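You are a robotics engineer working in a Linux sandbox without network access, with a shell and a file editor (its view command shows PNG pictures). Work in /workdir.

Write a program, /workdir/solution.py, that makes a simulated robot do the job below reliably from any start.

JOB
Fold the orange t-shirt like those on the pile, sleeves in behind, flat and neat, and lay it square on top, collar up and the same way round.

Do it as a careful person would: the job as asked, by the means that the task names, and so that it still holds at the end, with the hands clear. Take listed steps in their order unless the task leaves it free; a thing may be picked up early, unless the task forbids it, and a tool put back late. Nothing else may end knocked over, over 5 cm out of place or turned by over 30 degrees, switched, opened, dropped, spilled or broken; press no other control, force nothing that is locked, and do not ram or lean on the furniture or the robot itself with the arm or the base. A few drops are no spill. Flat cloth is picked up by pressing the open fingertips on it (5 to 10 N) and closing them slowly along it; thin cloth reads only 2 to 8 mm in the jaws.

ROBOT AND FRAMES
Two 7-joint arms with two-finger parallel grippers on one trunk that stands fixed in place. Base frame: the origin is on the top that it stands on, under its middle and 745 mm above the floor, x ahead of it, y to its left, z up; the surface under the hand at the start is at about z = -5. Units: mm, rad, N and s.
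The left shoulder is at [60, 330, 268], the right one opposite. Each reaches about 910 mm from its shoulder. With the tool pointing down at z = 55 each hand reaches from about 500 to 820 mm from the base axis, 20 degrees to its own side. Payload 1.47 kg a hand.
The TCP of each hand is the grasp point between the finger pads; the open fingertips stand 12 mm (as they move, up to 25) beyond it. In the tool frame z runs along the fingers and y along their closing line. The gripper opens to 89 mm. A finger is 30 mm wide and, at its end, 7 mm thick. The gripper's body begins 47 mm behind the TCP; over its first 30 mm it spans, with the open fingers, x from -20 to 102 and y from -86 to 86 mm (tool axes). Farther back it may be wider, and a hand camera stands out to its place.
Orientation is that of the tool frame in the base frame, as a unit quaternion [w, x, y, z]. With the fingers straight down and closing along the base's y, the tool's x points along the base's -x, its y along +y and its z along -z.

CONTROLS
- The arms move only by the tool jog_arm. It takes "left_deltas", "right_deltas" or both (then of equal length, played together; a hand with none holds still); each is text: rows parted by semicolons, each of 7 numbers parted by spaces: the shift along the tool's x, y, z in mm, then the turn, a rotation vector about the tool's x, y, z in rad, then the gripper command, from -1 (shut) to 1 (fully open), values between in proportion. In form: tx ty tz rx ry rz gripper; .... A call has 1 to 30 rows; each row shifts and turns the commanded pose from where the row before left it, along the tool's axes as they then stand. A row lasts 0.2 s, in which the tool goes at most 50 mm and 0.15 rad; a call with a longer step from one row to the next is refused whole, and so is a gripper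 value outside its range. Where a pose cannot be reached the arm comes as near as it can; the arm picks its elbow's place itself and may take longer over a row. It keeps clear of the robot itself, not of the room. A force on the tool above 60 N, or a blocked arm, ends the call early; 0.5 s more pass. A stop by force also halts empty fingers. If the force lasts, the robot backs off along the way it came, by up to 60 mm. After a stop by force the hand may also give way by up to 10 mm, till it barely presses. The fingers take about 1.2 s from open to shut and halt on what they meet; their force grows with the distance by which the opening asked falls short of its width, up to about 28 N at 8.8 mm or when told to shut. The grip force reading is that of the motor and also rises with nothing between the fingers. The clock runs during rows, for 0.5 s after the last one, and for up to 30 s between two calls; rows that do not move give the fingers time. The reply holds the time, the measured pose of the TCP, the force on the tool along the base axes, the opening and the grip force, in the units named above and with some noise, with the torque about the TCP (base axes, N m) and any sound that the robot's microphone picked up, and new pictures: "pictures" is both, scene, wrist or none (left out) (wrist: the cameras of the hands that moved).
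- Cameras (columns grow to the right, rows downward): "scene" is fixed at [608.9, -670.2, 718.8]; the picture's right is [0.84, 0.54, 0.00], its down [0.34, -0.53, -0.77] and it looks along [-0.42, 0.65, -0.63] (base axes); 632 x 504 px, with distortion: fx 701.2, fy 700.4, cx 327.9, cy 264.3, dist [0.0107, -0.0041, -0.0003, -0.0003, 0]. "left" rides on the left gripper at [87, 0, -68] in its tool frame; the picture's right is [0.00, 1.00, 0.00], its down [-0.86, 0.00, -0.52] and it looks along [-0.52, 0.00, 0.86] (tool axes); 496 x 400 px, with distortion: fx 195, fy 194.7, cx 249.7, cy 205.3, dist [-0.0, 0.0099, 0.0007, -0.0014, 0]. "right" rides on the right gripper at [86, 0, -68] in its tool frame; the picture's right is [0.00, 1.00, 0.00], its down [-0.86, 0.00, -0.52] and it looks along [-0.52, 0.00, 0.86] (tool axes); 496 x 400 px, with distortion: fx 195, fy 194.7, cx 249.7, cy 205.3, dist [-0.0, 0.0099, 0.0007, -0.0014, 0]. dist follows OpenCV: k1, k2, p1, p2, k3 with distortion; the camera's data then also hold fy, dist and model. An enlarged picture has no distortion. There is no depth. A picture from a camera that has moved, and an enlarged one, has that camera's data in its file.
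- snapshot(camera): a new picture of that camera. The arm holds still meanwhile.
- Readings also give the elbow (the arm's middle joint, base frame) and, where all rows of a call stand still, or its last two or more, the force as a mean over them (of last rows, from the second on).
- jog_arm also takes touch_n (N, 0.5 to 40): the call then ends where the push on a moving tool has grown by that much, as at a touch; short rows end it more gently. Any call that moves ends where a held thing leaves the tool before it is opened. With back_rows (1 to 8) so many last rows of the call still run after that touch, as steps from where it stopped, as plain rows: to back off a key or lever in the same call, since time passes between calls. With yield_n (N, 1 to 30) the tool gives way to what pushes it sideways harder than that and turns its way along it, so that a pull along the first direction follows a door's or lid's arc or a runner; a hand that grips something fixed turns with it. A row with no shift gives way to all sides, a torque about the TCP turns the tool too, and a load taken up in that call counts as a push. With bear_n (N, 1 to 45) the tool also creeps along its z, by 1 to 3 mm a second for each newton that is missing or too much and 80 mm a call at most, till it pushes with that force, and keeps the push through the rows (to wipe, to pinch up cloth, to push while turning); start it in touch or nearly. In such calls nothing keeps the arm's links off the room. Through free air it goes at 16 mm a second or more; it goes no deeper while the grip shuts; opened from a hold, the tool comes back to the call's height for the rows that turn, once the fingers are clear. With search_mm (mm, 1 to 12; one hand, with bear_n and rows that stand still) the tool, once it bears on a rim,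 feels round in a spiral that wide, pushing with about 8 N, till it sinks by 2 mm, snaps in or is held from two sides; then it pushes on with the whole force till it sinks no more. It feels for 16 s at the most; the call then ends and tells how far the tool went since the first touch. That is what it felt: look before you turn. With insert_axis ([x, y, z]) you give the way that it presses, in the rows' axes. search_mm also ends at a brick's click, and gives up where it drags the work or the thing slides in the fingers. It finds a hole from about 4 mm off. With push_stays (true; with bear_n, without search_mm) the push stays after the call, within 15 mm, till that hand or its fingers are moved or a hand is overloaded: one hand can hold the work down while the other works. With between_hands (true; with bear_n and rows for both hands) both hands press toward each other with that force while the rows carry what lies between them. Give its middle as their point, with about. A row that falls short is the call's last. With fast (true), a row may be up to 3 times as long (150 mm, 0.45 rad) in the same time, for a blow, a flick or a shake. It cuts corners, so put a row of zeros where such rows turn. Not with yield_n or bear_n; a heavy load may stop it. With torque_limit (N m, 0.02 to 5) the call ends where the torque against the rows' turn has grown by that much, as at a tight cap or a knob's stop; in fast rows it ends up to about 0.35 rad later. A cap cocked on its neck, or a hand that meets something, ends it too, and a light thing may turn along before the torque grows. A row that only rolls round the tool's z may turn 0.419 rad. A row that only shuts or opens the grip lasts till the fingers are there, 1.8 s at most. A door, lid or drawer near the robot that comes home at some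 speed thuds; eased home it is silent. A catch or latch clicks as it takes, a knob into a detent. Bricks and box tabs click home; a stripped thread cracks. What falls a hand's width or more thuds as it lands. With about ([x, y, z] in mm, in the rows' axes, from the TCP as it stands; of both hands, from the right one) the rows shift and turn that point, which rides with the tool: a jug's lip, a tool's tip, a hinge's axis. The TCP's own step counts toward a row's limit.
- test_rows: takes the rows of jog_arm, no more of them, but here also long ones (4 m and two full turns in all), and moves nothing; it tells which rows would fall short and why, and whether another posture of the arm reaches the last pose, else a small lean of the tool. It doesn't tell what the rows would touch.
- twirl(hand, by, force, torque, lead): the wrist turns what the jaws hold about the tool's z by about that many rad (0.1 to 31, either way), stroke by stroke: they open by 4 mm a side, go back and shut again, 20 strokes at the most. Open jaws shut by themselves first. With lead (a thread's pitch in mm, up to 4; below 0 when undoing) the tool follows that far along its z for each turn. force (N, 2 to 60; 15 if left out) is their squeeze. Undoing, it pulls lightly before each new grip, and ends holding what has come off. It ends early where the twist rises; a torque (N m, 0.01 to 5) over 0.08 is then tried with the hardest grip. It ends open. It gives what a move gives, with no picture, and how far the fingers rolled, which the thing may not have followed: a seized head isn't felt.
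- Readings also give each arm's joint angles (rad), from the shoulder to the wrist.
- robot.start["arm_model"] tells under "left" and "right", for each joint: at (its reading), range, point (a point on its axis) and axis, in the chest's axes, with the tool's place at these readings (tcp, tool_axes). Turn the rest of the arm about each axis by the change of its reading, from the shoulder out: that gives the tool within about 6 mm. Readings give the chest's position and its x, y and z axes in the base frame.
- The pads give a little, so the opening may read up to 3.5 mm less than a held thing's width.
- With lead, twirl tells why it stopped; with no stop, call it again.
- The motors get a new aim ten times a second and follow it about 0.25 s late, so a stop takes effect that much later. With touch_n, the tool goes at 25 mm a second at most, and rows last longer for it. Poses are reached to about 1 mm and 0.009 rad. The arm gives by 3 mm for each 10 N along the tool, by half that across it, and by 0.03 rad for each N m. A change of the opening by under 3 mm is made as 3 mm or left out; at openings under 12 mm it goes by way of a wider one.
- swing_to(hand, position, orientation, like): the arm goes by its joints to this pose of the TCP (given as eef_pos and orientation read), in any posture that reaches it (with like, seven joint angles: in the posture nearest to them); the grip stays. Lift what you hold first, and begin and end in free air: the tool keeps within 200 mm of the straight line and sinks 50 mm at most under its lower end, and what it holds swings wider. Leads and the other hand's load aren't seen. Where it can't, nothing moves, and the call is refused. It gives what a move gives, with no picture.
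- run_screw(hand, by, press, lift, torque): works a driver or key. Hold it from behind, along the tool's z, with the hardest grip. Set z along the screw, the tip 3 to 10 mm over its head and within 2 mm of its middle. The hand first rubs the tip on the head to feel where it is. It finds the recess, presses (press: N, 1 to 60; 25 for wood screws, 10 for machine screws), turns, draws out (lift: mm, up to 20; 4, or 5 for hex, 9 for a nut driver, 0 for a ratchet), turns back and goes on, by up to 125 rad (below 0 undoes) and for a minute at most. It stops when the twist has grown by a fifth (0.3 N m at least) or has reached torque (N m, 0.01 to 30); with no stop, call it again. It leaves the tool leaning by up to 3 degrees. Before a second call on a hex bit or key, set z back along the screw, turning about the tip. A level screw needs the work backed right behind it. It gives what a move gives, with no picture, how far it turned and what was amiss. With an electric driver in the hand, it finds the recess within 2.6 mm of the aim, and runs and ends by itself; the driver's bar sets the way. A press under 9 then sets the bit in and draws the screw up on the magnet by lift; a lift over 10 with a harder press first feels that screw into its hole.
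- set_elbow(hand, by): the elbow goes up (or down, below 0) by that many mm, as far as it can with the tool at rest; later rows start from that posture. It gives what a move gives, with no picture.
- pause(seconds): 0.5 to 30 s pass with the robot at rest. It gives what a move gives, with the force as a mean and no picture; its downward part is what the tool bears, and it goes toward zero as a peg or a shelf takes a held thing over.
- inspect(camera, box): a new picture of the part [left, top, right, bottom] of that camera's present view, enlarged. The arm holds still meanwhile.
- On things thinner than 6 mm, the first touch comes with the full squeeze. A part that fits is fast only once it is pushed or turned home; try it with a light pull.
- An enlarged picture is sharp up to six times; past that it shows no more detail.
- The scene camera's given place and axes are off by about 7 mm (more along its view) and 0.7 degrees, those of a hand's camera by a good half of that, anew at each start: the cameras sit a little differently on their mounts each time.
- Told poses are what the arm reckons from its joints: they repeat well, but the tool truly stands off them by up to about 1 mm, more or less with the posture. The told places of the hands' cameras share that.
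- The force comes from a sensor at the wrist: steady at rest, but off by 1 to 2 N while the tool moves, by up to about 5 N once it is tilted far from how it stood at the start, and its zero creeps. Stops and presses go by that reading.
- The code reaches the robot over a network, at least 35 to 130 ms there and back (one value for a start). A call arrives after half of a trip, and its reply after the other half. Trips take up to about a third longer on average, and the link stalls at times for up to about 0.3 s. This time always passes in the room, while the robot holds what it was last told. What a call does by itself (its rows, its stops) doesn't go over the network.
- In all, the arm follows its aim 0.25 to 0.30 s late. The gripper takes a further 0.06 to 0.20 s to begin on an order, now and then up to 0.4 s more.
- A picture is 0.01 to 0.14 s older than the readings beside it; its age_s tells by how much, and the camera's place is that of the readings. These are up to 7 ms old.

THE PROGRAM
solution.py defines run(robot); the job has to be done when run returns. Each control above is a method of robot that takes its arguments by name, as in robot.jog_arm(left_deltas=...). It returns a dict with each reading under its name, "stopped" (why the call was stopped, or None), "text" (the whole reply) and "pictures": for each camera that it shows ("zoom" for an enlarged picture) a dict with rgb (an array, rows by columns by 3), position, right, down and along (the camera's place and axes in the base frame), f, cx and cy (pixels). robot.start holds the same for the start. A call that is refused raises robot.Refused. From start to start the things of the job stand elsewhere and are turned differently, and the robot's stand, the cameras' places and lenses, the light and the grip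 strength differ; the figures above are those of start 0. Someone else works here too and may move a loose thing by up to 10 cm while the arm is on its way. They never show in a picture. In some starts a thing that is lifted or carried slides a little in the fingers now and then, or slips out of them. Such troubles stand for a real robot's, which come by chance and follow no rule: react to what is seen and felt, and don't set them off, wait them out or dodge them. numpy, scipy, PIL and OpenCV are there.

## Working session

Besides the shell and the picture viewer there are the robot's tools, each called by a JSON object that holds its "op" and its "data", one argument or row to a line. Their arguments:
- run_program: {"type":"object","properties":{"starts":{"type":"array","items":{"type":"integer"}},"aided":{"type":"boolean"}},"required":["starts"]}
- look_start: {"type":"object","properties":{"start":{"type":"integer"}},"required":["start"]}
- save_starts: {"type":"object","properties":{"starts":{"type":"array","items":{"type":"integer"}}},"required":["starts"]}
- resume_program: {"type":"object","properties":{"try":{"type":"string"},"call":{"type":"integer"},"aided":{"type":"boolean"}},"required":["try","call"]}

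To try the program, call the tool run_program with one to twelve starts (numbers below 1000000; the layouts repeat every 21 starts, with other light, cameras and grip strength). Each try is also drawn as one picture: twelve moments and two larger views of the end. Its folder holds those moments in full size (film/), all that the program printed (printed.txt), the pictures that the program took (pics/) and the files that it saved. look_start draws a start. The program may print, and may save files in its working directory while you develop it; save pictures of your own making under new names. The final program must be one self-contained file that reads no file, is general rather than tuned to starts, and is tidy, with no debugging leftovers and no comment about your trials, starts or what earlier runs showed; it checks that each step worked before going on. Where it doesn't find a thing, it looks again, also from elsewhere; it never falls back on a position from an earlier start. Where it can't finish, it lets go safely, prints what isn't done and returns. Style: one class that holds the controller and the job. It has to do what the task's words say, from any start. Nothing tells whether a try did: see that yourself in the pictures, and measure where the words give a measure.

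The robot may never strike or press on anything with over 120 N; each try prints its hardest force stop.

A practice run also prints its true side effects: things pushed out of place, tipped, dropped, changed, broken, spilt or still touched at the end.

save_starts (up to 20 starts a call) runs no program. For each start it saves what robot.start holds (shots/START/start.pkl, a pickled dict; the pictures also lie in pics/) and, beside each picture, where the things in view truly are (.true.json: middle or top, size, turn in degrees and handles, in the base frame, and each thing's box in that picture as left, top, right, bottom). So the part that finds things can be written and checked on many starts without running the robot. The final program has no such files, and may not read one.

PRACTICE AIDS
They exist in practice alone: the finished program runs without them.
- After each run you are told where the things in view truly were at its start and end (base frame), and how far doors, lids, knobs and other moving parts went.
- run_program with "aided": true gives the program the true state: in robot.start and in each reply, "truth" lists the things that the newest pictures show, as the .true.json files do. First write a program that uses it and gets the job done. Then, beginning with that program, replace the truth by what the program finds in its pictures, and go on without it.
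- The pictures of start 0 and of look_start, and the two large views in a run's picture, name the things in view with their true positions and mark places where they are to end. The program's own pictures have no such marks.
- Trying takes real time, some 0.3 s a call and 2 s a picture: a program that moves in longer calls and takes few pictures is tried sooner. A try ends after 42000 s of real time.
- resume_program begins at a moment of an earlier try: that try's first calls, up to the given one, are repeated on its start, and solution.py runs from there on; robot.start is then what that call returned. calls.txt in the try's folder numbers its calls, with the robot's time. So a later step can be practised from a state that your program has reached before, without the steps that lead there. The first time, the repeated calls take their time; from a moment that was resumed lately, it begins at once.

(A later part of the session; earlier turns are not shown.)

View /workdir/dev/m.png

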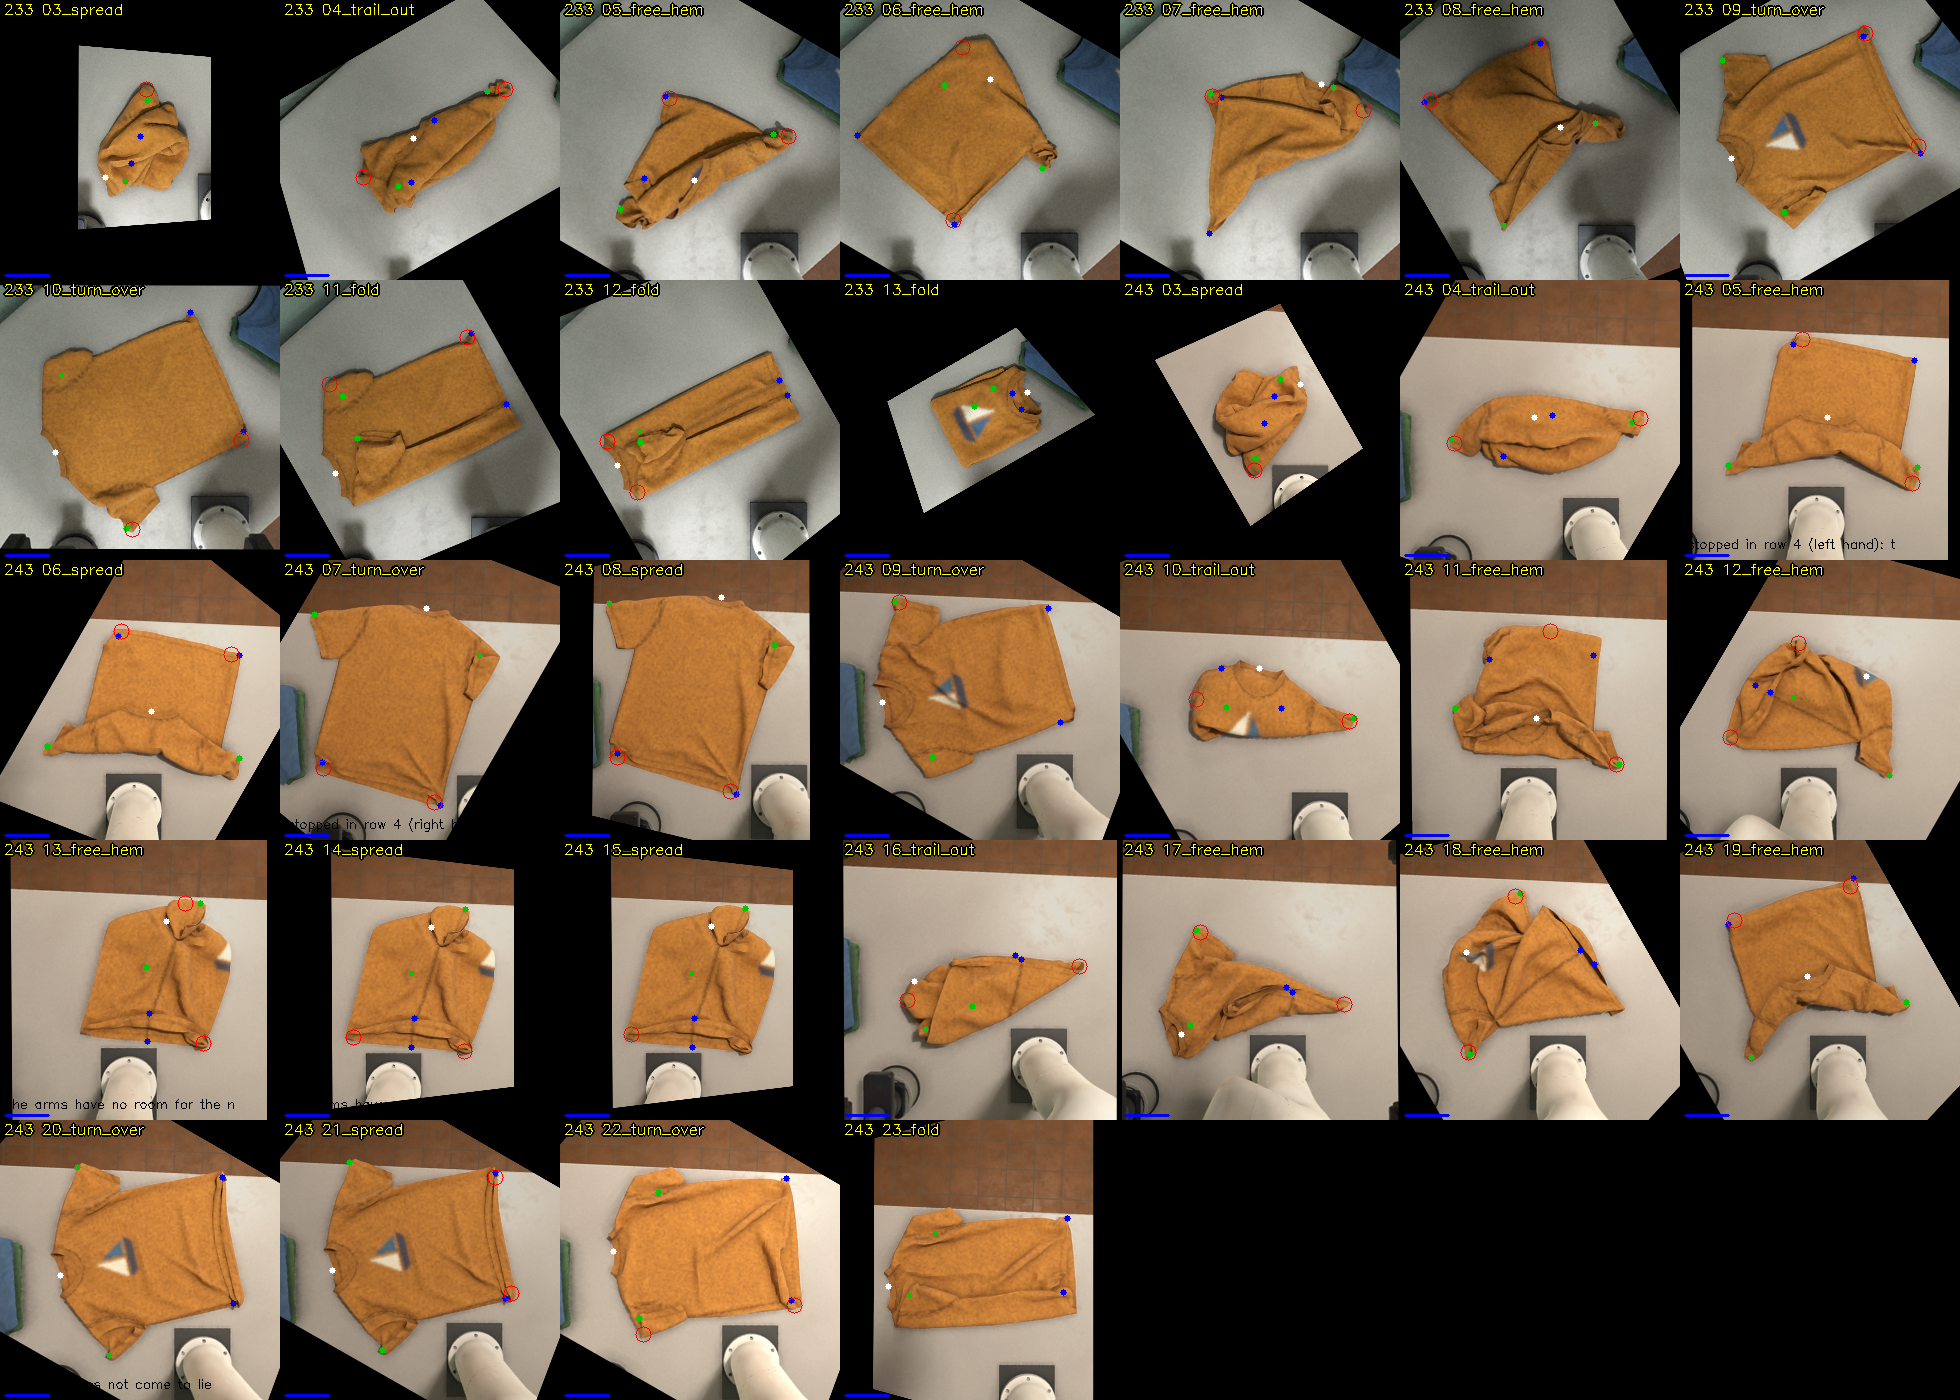

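```bash
cd /workdir && wc -l src/*.py && cat src/a_head.py && cat src/b_cloth.py
```

```text
  311 src/a_head.py
  198 src/b_cloth.py
  318 src/c_arm.py
  128 src/d_see.py
  523 src/e_job.py
   87 src/z_dev.py
 1565 total
"""Fold the orange t-shirt and lay it on the pile of folded shirts.

The shirt is shaken out and laid face down, its sides and sleeves are folded
in, the collar half is folded over the hem half, and both hands lift the folded
shirt onto the pile. A pile that is in the way or out of reach is slid along
first, and back at the end. The hand cameras check every step.

Lengths are in mm and angles in rad. A frame is (x, y, heading) on the table.
A waypoint is (x, y, height over the table, yaw, tilt x, tilt y) of the shut
fingertips, the opening, and the third joint's angle for an arm that swings
there. A track is an array of waypoints, with time along its first axis, and
a job is one or two tracks side by side. Hand 0 is the left one.
"""
import copy
import itertools
from functools import partial

import cv2
import numpy as np
from scipy.optimize import least_squares
from scipy.sparse.csgraph import dijkstra
from scipy.spatial import cKDTree
from scipy.spatial.transform import Rotation

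HANDS = (0, 1)
NAMES = ("left", "right")
SIDES = np.array([1.0, -1.0])
UP = np.array([0.0, 0.0, 1.0])
QUARTER = np.pi / 2
HOVER = 100.0
ROUNDS = 5

# From the fingertips to the TCP and to the wrist's level, and from the tool's axis to the wrist.
TIP, TOOL, WRIST = 25.0, 272.0, 76.0

# The hand camera's place (from the fingertips) and axes, in the tool's axes.
CAMERA = np.array([87.0, 0.0, -93.0])
CAMERA_AXES = np.array([[0, 1, 0], [-0.857, 0, -0.515], [-0.515, 0, 0.857]])

# Balls around the hand: centre from the fingertips, radius, and the share of the opening that it moves by.
HAND_BALLS = np.array([
    [0, 2, -20, 17, 0.5], [0, -2, -20, 17, -0.5], [0, 31, -82, 19, 0.45], [0, -31, -82, 19, -0.45],
    [0, 22, -125, 34, 0], [0, -22, -125, 34, 0], [93, 0, -105, 21, 0], [52, 0, -130, 14, 0], [-36, 0, -110, 25, 0],
    [0, 0, -185, 45, 0], [0, 0, -235, 44, 0], [0, 0, -285, 44, 0]])

# Balls around the arm: a joint, the joint along whose axis it lies off that, how far, how far inward, and the radius.
ARM_BALLS = np.array([
    [5, 4, 0, 15, 45], [5, 4, 0, -45, 54], [5, 4, -82, -42, 58], [5, 4, -160, 0, 50], [5, 4, -235, -12, 72],
    [3, 4, 70, -82, 54], [3, 4, 0, -80, 56], [3, 4, 0, 22, 66], [1, 2, 250, 22, 66], [1, 2, 160, 20, 62],
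    [1, 2, 90, 80, 68], [1, 2, 0, 80, 62]])
RADII = np.r_[HAND_BALLS[:, 3], ARM_BALLS[:, 4]]

# The trunk's foot, bracket and mast, as rods: two ends and a radius.
TRUNK = (((0, 0, 0), (0, 0, 40), 54), ((-80, 0, 90), (30, 0, 90), 32), ((15, 0, 0), (-130, 0, 800), 18))

# Half of the flat shirt's outline, from the middle of its hem: toward the collar, and to the side.
HALF_SHIRT = np.array([[0, 159], [260, 162], [256, 202], [341, 247], [399, 130], [424, 60], [438, 52],
                       [424, 22]], float)
SHIRT = np.vstack([HALF_SHIRT, HALF_SHIRT[::-1] * [1, -1]])
HEM, SLEEVE, LENGTH = HALF_SHIRT[0], HALF_SHIRT[3], HALF_SHIRT[6, 0]
CORNERS = np.array([HEM, HEM * (1, -1)])

# A hand's steps at an edge of the folded shirt: how far inward, how high and how wide open.
# To scoop the edge up, one finger slips under it as the other comes down on it.
# To lay it down, the upper finger brushes it flat, rising so as not to drag the shirt along.
SCOOP = ((21, HOVER, 64), (21, 10.7, 64), (29, 9.7, 42), (38, 6.5, 20), (38, 6.5, 0), (38, 35, 0))
LAY = ((38, 29, 0), (31, 13, 0), (31, 13, 32), (20, 22, 32), (-8, 31, 32), (-8, 75, 32))

# How freely the tools may lean as they lay it on the pile, and what that costs in a plan: leaning twists it.
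LEEWAYS = ((1, 0), (2, 20), (3, 50))


# -------------------------------------------------------------------- geometry

def norm(v):
    return np.sqrt(dot(v, v))


def unit(v):
    return v / np.maximum(norm(v), 1e-9)[..., None]


def dot(a, b):
    return np.einsum("...i,...i", a, b)


def heading(v):
    return np.arctan2(v[..., 1], v[..., 0])


def toward(angle):
    return np.stack([np.cos(angle), np.sin(angle)], -1)


def wrap(angle, about=0.0, period=2 * np.pi):
    return (angle - about + period / 2) % period - period / 2 + about


def turned(vectors, angle):
    vectors = np.asarray(vectors, float)
    return vectors[..., :1] * toward(angle) + vectors[..., 1:2] * toward(angle + QUARTER)


def to_base(frame, points):
    """Points given in a frame, in the base's axes."""
    return frame[..., :2] + turned(points, frame[..., 2])


def to_frame(frame, points):
    """Points given in the base's axes, in a frame."""
    return turned(points - frame[..., :2], -frame[..., 2])


def at_height(places, z):
    return np.concatenate([places, np.full(places.shape[:-1] + (1,), z)], -1)


def mesh(*axes):
    return np.stack(np.meshgrid(*axes, indexing="ij"), -1)


def box(half):
    """The corners of a box about the origin."""
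    return np.array([[1, 1], [-1, 1], [-1, -1], [1, -1]]) * np.asarray(half, float)


def outside_box(points, half):
    """How far points lie outside a box about the origin; below zero inside it."""
    over = np.abs(points) - half
    return norm(np.maximum(over, 0)) + np.minimum(over.max(-1), 0)


def to_rod(points, first, second):
    """How far points lie from the line between two ends."""
    points, rod = points - first, np.subtract(second, first)
    return norm(points - np.clip(dot(points, rod) / dot(rod, rod), 0, 1)[..., None] * rod)


def along_outline(corners, spacing):
    """Evenly spaced points on a closed outline."""
    loop = np.vstack([corners, corners[:1]]).astype(float)
    run_up = np.r_[0, np.cumsum(norm(np.diff(loop, axis=0)))]
    at = np.arange(0, run_up[-1], spacing)
    return np.stack([np.interp(at, run_up, column) for column in loop.T], -1)


def area(outline):
    return cv2.contourArea(outline.astype(np.float32))


def depth_in(outline, points):
    """How far points lie inside an outline; below zero outside it."""
    outline = outline.astype(np.float32)
    return np.array([cv2.pointPolygonTest(outline, point, True) for point in points.tolist()])


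def centroid(outline):
    moments = cv2.moments(outline.astype(np.float32))
    return np.array([moments["m10"], moments["m01"]]) / moments["m00"]


# -------------------------------------------------------------------- tracks

def way(place, height, yaw, tilt=(0, 0), opening=0.0, elbow=0.0):
    return np.array([place[0], place[1], height, yaw, tilt[0], tilt[1], opening, elbow], float)


def raised(waypoints, height):
    """The waypoints, lifted to at least a height."""
    return np.maximum(waypoints, np.where(np.arange(8) == 2, height, -np.inf))


def opened(waypoints, opening):
    return np.where(np.arange(8) == 6, opening, waypoints)


def placed(frame, track):
    """A track given in a frame, in the base's axes."""
    track = np.array(track)
    track[..., :2], track[..., 4:6] = to_base(frame, track[..., :2]), turned(track[..., 4:6], frame[2])
    track[..., 3] += frame[2]
    return track


def subdivide(track, parts):
    """The track with its legs cut into so many equal parts."""
    parts = np.broadcast_to(parts, len(track) - 1)
    return np.concatenate([*(np.linspace(*leg, endpoint=False) for leg in zip(track, track[1:], parts)), track[-1:]])


def rotations(vectors):
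    return Rotation.from_rotvec(vectors.reshape(-1, 3)).as_matrix().reshape(*vectors.shape, 3)


def tool_axes(track):
    """The tool's axes, as columns, at each waypoint: straight down at its yaw, then tilted."""
    return (rotations(at_height(turned(track[..., 4:6], -QUARTER), 0.0))
            @ rotations(at_height(np.pi * toward(track[..., 3] / 2), 0.0)))


def room_between(first, second):
    """The room between two arms, given as the centres of their balls."""
    squares = dot(first, first)[..., None] + dot(second, second)[..., None, :] - 2 * first @ second.swapaxes(-1, -2)
    return (np.sqrt(np.abs(squares)) - (RADII[:, None] + RADII)).min((-1, -2))


def cramp(room):
    """What it costs in a plan to have only so much room."""
    return np.maximum(25 - room, 0) ** 2 / 25 + 3 * np.maximum(-room, 0)


# -------------------------------------------------------------------- pictures

def camera_of(picture, mount=np.zeros(6)):
    """A picture's camera, as its place and its axes in rows, corrected for how it sits on its mount."""
    axes = np.array([picture["right"], picture["down"], picture["along"]])
    return picture["position"] + mount[3:] @ axes, Rotation.from_rotvec(mount[:3] / 500).as_matrix() @ axes


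def pixels_of(picture, rays):
    """The pixels at which rays, given in the camera's axes, show."""
    x, y = (rays[..., axis] / np.maximum(rays[..., 2], 1) for axis in (0, 1))
    k1, k2, p1, p2, k3 = picture.get("dist", np.zeros(5))
    r = np.minimum(x * x + y * y, 4)
    gain = 1 + r * (k1 + r * (k2 + r * k3))
    column = picture["f"] * (x * gain + 2 * p1 * x * y + p2 * (r + 2 * x * x)) + picture["cx"]
    row = picture.get("fy", picture["f"]) * (y * gain + p1 * (r + 2 * y * y) + 2 * p2 * x * y) + picture["cy"]
    return np.clip(np.stack([column, row], -1), -1e4, 1e4)


def rays_of(picture, pixels):
    """The rays, in the camera's axes, through pixels of a hand camera's whole picture."""
    lens = np.array([[picture["f"], 0, picture["cx"]], [0, picture["fy"], picture["cy"]], [0, 0, 1]])
    flat = cv2.undistortPoints(np.array(pixels, float)[:, None], lens, np.array(picture["dist"], float))
    return at_height(flat[:, 0], 1.0)


def land(camera, rays, z):
    """Where a camera's rays meet a level plane."""
    position, axes = camera
    rays = rays @ axes
    return position[:2] + rays[:, :2] * (z - position[2]) / np.minimum(rays[:, 2:], -0.05)


def in_view(pixels):
    """How far pixels lie inside that part of a hand camera's picture which the open hand leaves free."""
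    across, row = np.abs(pixels[..., 0] - 248), pixels[..., 1]
    return np.min([248 - across, row, 325 - row, np.maximum(238 - row, 72 - across)], axis=0)


def tints(picture, camera, points):
    """How warm and how green, on a log scale, a picture shows points of the base frame; nan where it doesn't."""
    light = np.log(cv2.GaussianBlur(picture["rgb"].astype(np.float32), (0, 0), 0.8) + 6)
    tint = light @ np.array([[1, -0.5], [0, 1], [-1, -0.5]], np.float32)
    pixels = pixels_of(picture, (points - camera[0]) @ camera[1].T).astype(np.float32)
    seen = cv2.remap(tint, pixels, None, cv2.INTER_LINEAR, borderValue=(np.nan, np.nan))
    if "dist" in picture:
        seen[in_view(pixels) < 0] = np.nan
    return seen


def edges_of(picture):
    """The rays through a picture's edges, and those one pixel farther along them, the bright side on the left."""
    down, right = np.gradient(cv2.GaussianBlur(picture["rgb"][..., 2].astype(np.float32), (0, 0), 1.2))
    strong = cv2.Canny((50 * right).astype(np.int16), (50 * down).astype(np.int16), 100, 150, L2gradient=True) > 0
    pixels = np.argwhere(strong)[:, ::-1]
    along = unit(np.c_[-down[strong], right[strong]])
    free = in_view(pixels) > 3
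    return rays_of(picture, pixels[free]), rays_of(picture, (pixels + along)[free])


def outline_of(places, mask):
    """The outline of the largest patch in a map, anticlockwise in steps of 2 mm; None if there is no large one."""
    mask = cv2.morphologyEx(mask.astype(np.uint8), cv2.MORPH_OPEN, np.ones((3, 3), np.uint8))
    mask = cv2.morphologyEx(mask, cv2.MORPH_CLOSE, np.ones((5, 5), np.uint8))
    patches = [places[patch[:, 0, 1], patch[:, 0, 0]]
               for patch in cv2.findContours(mask, cv2.RETR_EXTERNAL, cv2.CHAIN_APPROX_NONE)[0]]
    largest = max(patches, key=area, default=None)
    if largest is None or area(largest) < 10000:
        return None
    return along_outline(np.mean([np.roll(largest, shift, 0) for shift in range(-2, 3)], 0), 2)


def rectangle_around(points, normals, inner):
    """The heading and the four sides' offsets of the rectangle around the inner places that most edges lie on."""
    found = []
    for angle in np.arange(0, QUARTER, 0.01):
        votes, offsets = 0, []
        for normal in angle + QUARTER * np.arange(4):
            least = (inner @ toward(normal)).max()
            facing = points[np.abs(wrap(normals - normal)) < 0.12]
            counts = np.histogram(facing @ toward(normal), 200, (least, least + 1200))[0]
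            counts = np.convolve(counts, [1, 2, 2, 2, 1], "same") + 100 * (np.arange(200) == 5)
            votes += counts.max()
            offsets.append(least + 6 * counts.argmax() + 3)
        found.append((votes, angle, *offsets))
    return np.array(max(found)[1:])


def fit_box(outline, about):
    """The frame and half size of the box that an outline's sides lie on, its heading near a given one."""
    tangents = np.roll(outline, -8, 0) - np.roll(outline, 8, 0)
    angle = np.angle(np.sum(np.exp(4j * heading(tangents)))) / 4
    for spread in (0.25, 0.15):
        off = wrap(heading(tangents) - angle, 0, QUARTER)
        angle += off[np.abs(off) < spread].mean()
    angle = wrap(angle, about, QUARTER)
    low, high = np.percentile(turned(outline, -angle), [5, 95], axis=0)
    return np.r_[turned((low + high) / 2, angle), angle], (high - low) / 2


# -------------------------------------------------------------------- the shirt's outline

def corners_of(outline, least=0.8):
    """The indices of an outline's outward corners."""
    bend = wrap(heading(np.roll(outline, -15, 0) - outline) - heading(outline - np.roll(outline, 15, 0)))
    sharpest = np.max([np.roll(bend, shift) for shift in range(-15, 16)], 0)
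    return np.flatnonzero((bend == sharpest) & (bend > least))


def outermost(points, direction):
    return points[np.argmax(points @ np.asarray(direction, float))]


def find_hem(outline, about):
    """The frame of a hem that lies free, heading into the shirt about as given, and its two corners; else None."""
    found = []
    for first, second in itertools.permutations(corners_of(outline), 2):
        edge = np.roll(outline, -first, 0)[:(second - first) % len(outline) + 1]
        frame = np.r_[(edge[0] + edge[-1]) / 2, heading(edge[-1] - edge[0]) + QUARTER]
        sides = np.array([outline[first - 55] - edge[0], outline[(second + 55) % len(outline)] - edge[-1]])
        faults = np.r_[abs(norm(edge[-1] - edge[0]) - 2 * HEM[1] + 12) / 35, abs(len(edge) - HEM[1]) / 25,
                       np.abs(to_frame(frame, edge)[:, 0]).max() / 35, np.abs(wrap(heading(sides) - frame[2])) / 0.6]
        if faults.max() < 1 and abs(wrap(frame[2] - about)) < 0.6:
            found.append((faults.sum(), frame, edge[[0, -1]]))
    if not found:
        return None
    _, frame, ends = min(found, key=lambda option: option[0])
    return frame, np.array([outermost(outline[norm(outline - end) < 25], turned((-1, side), frame[2]))
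                            for end, side in zip(ends, (1, -1))])


def fit_points(points, outline, frame):
    """The frame near a given one that lays points on an outline."""
    near, scale = cKDTree(outline), np.array([1, 1, 0.005])
    return least_squares(lambda trial: np.r_[near.query(to_base(trial, points))[0], 0.5 * (trial - frame) / scale],
                         frame, loss="cauchy", f_scale=6, x_scale=scale, max_nfev=60).x


# -------------------------------------------------------------------- the hands' tracks

def pinch(place, yaw, opening, shift=0):
    """Shuts the fingers on the cloth at a place; the hand moves there by some shift as they shut."""
    return [*(way(place - shift, height, yaw, opening=opening) for height in (HOVER, 3)), way(place, 9, yaw)]


def shutting(waypoint, place):
    """Rests at a waypoint, then shuts the fingers slowly on the way to a place; they follow sooner than the arm."""
    track = np.repeat([waypoint], 10, axis=0)
    track[4:, :2] += np.outer((0.2, 0.4, 0.6, 0.8, 1, 1), place - waypoint[:2])
    track[4:, 6] *= np.linspace(1, 0, 6)
    return opened(track, track[:, 6:7] * (track[:, 6:7] > 14))


def release(waypoint, onward, opening=26):
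    """Opens the fingers a little, brushes the cloth out of them and leaves upward."""
    return [waypoint + way(share * np.asarray(onward), rise, 0, opening=opening)
            for share, rise in ((0, 0), (1, 6), (1, 40), (0, HOVER))]


def carry(first, second):
    """Joins two jobs so that the hands keep their distance while they turn from the one to the other."""
    ways = np.linspace(first[-1], second[0], 6)
    spread = first[-1, :, :2] - first[-1, :, :2].mean(0)
    ways[..., :2] = ways[..., :2].mean(1, keepdims=True) + turned(spread, ways[..., 3] - ways[0, :, 3])
    return np.concatenate([first, ways[1:-1], second])


def trail(place, inward, lane):
    """Lifts the shirt by one spot, turns it and trails it out along a lane, so that its far end comes first."""
    yaw = inward + wrap(lane[2] - inward - 1.7) - lane[2]
    lay = [way((along, 0), height, yaw) for along, height in ((140, 530), (40, 420), (260, 130), (400, 55), (450, 14))]
    return np.vstack([*pinch(place, inward, 28), way(place, 200, inward),
                      placed(lane, lay + release(lay[-1], (20, 0), 32))])[:, None]


def hang_by_ends(ends, site):
    """Lifts the shirt by both ends, the left one first, and lays it down with its hem at a site's origin."""
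    yaw, half = heading(ends[0] - ends[1]), 0.48 * norm(ends[0] - ends[1])
    lift = [pinch(end, yaw, 28) + [way(end + 0.04 * (ends.mean(0) - end), 250, yaw)] for end in ends]
    lay = [[way((along, across), height, wrap(QUARTER, yaw - site[2]))
            for along, height in ((10, 400), (-20, 350), (220, 50), (310, 14))] for across in (half, -half)]
    lay = [track + release(track[-1], (0, 0), 40) for track in lay]
    return carry(np.stack(lift, 1), placed(site, np.stack(lay, 1)))


def lay_by_hem(site, half=145.0):
    """Shakes the shirt that hangs from its hem, lays it down collar first and draws it on to unroll the collar."""
    lay = [[way((LENGTH + 65, across), 530, QUARTER), way((LENGTH + 50, across), 425, QUARTER),
            way((150, across), 75, QUARTER), way((10, across), 14, QUARTER, (0.5, 0))] for across in (half, -half)]
    return placed(site, np.stack([track + release(track[-1], (-15, 0)) for track in lay], 1))


def hang_by_hem(hem, corners, site, flip):
    """Peels the shirt off the table by its hem and lays it down at a site, if asked on its other face."""
    spots, yaw = corners + turned([(2, -14), (2, 14)], hem[2]), hem[2] + QUARTER
    lift = [pinch(spot, yaw, 30) + [way(spot + 150 * toward(hem[2]), 465, yaw)] for spot in spots]
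    lay = lay_by_hem(site, norm(spots[0] - spots[1]) / 2 - 1)
    lay[..., 3] = yaw + wrap(site[2] - hem[2] + flip * np.pi)
    return carry(np.stack(lift, 1), lay[:, ::-1] if flip else lay)


def fold_over(place, end, yaw, opening, arch):
    """Takes the cloth's edge and carries it over an arch: shares of the way, heights and backward tilts.

    The inner finger stays at the place while the outer one shuts, so that the shirt is not dragged along.
    """
    onward = unit(end - place)
    track = [way(place + share * (end - place), height, yaw, -tilt * onward) for share, height, tilt in arch]
    return np.array(pinch(place, yaw, opening, opening / 2 * onward) + track + release(track[-1], 22 * onward, 24))


def fold_flap(place, across):
    """Takes the cloth at a place and lays it over sideways, in the shirt's frame."""
    end, steps = np.array([place[0], across]), np.arange(1, 7) / 6
    heights = 8 + 6 * steps + 0.36 * norm(end - place) * np.sin(np.pi * steps)
    return fold_over(place, end, 0, 30, zip((1 - np.cos(np.pi * steps)) / 2, heights, 0.55 * steps))


def fold_side(outline, crease):
    """Folds a side in by its hem corner and its sleeve, in the shirt's frame."""
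    side = np.sign(crease)
    corner = outermost(outline, (-1, side)) + (14, -17 * side)
    sleeve = outermost(outline, (0.3, side)) + (-4, -20 * side)
    return np.stack([fold_flap(corner, 2 * crease - corner[1] - 3 * side), fold_flap(sleeve, 2 * crease - sleeve[1])], 1)


def tuck(tip, crease):
    """Folds in a tip that sticks out beyond a crease, in the shirt's frame."""
    side, jut = np.sign(crease), abs(tip[1] - crease)
    spot = tip - (0, side * min(20, jut - 3))
    return fold_flap(spot, spot[1] - side * (35 + 1.3 * jut))[:, None]


def fold_down(outline):
    """Folds the collar half over the hem half by the shoulders, in the shirt's frame.

    The hands keep low until the sleeves are rolled under, so that these can't swing out.
    """
    hem, chest = (outline[np.abs(outline[:, 0] - along) < 15, 1] for along in (35, 385))
    sway, tracks = (hem.min() + hem.max() - chest.min() - chest.max()) / 2, []
    arch = ((0.02, 35, 0), (0.13, 55, 0.1), (0.29, 60, 0.24), (0.48, 70, 0.4), (0.69, 120, 0.4), (0.9, 88, 0.4), (1, 22, 0.4))
    for side in (1, -1):
        across = side * ((side * chest).max() - 17)
        spot = np.array([outline[np.abs(outline[:, 1] - across) < 3, 0].max() - 32, across])
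        splay = way((0, 0), 0, 0, (0, -0.18 * side))
        tracks.append(fold_over(spot, np.array([-10, across + sway + 3 * side]), QUARTER, 45, arch) + splay)
    return np.stack(tracks, 1)


def edge_of(outline, angle, beside=0.0):
    """The frame, heading outward, of the point where a line from beside the origin leaves an outline."""
    points = turned(outline, -angle)
    return np.r_[turned((points[np.abs(points[:, 1] - beside) < 15, 0].max(), beside), angle), angle]


def sides_of(outline):
    """The edges by which both hands hold the folded shirt in balance."""
    return [edge_of(outline, side * QUARTER, -12 * side) for side in (1, -1)]


def at_edge(edge, floor, steps):
    """A track at an edge of the folded shirt, from steps: how far inward, how high over a floor and how wide open."""
    return placed(edge, [way((-inward, 0), floor + height, QUARTER, (-0.42, 0), opening) for inward, height, opening in steps])


def drag(edge, packet, goal):
    """Draws the folded shirt over the table by an edge, from its frame to another."""
    return np.vstack([placed(packet, at_edge(edge, 0, SCOOP)), placed(goal, at_edge(edge, 0, LAY))])[:, None]


def set_down(edges, floor):
    """Both hands lower the folded shirt, fold first, and pull it taut, in the frame in which it is to lie."""
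    job = np.stack([at_edge(edge, floor, ((44, 90, 0), (44, 56, 0)) + LAY) for edge in edges], 1)
    job[:3, :, 0] -= [[30], [30], [10]]
    return job


def pick_up(edges, floor, height):
    """Both hands take the folded shirt by its sides and lift it, letting it sag to a stiff trough, in its frame."""
    return np.stack([at_edge(edge, floor, SCOOP + ((44, height - floor, 0),)) for edge in edges], 1)


def pats(floor):
    """Pats the folded shirt flat along its creases, in its frame."""
    side = np.array([(72, 66), (20, 66), (-35, 66), (-90, 55)])
    return np.array([[way(spot, floor + height, 0, opening=25)] for spot in [*side, (-90, 0), *side[::-1] * (1, -1)]
                     for height in (60, 25, 8, 60)])


def push(half, start, goal):
    """Slides the pile from one frame to another, with both fingertips against the side of its lowest shirt."""
    angle = QUARTER * np.round(heading(-to_frame(start, goal[:2])) / QUARTER)
    steps = ((50, HOVER), (42, 4), (10, 4), (42, 8), (50, HOVER))
    track = [way((gap, 0), height, 0, (-0.38, 0), 60) for gap, height in steps]
    track = placed(np.r_[toward(angle) * half, angle], track)
    return np.vstack([placed(start, track[:2]), placed(goal, track[2:])])[:, None]
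```

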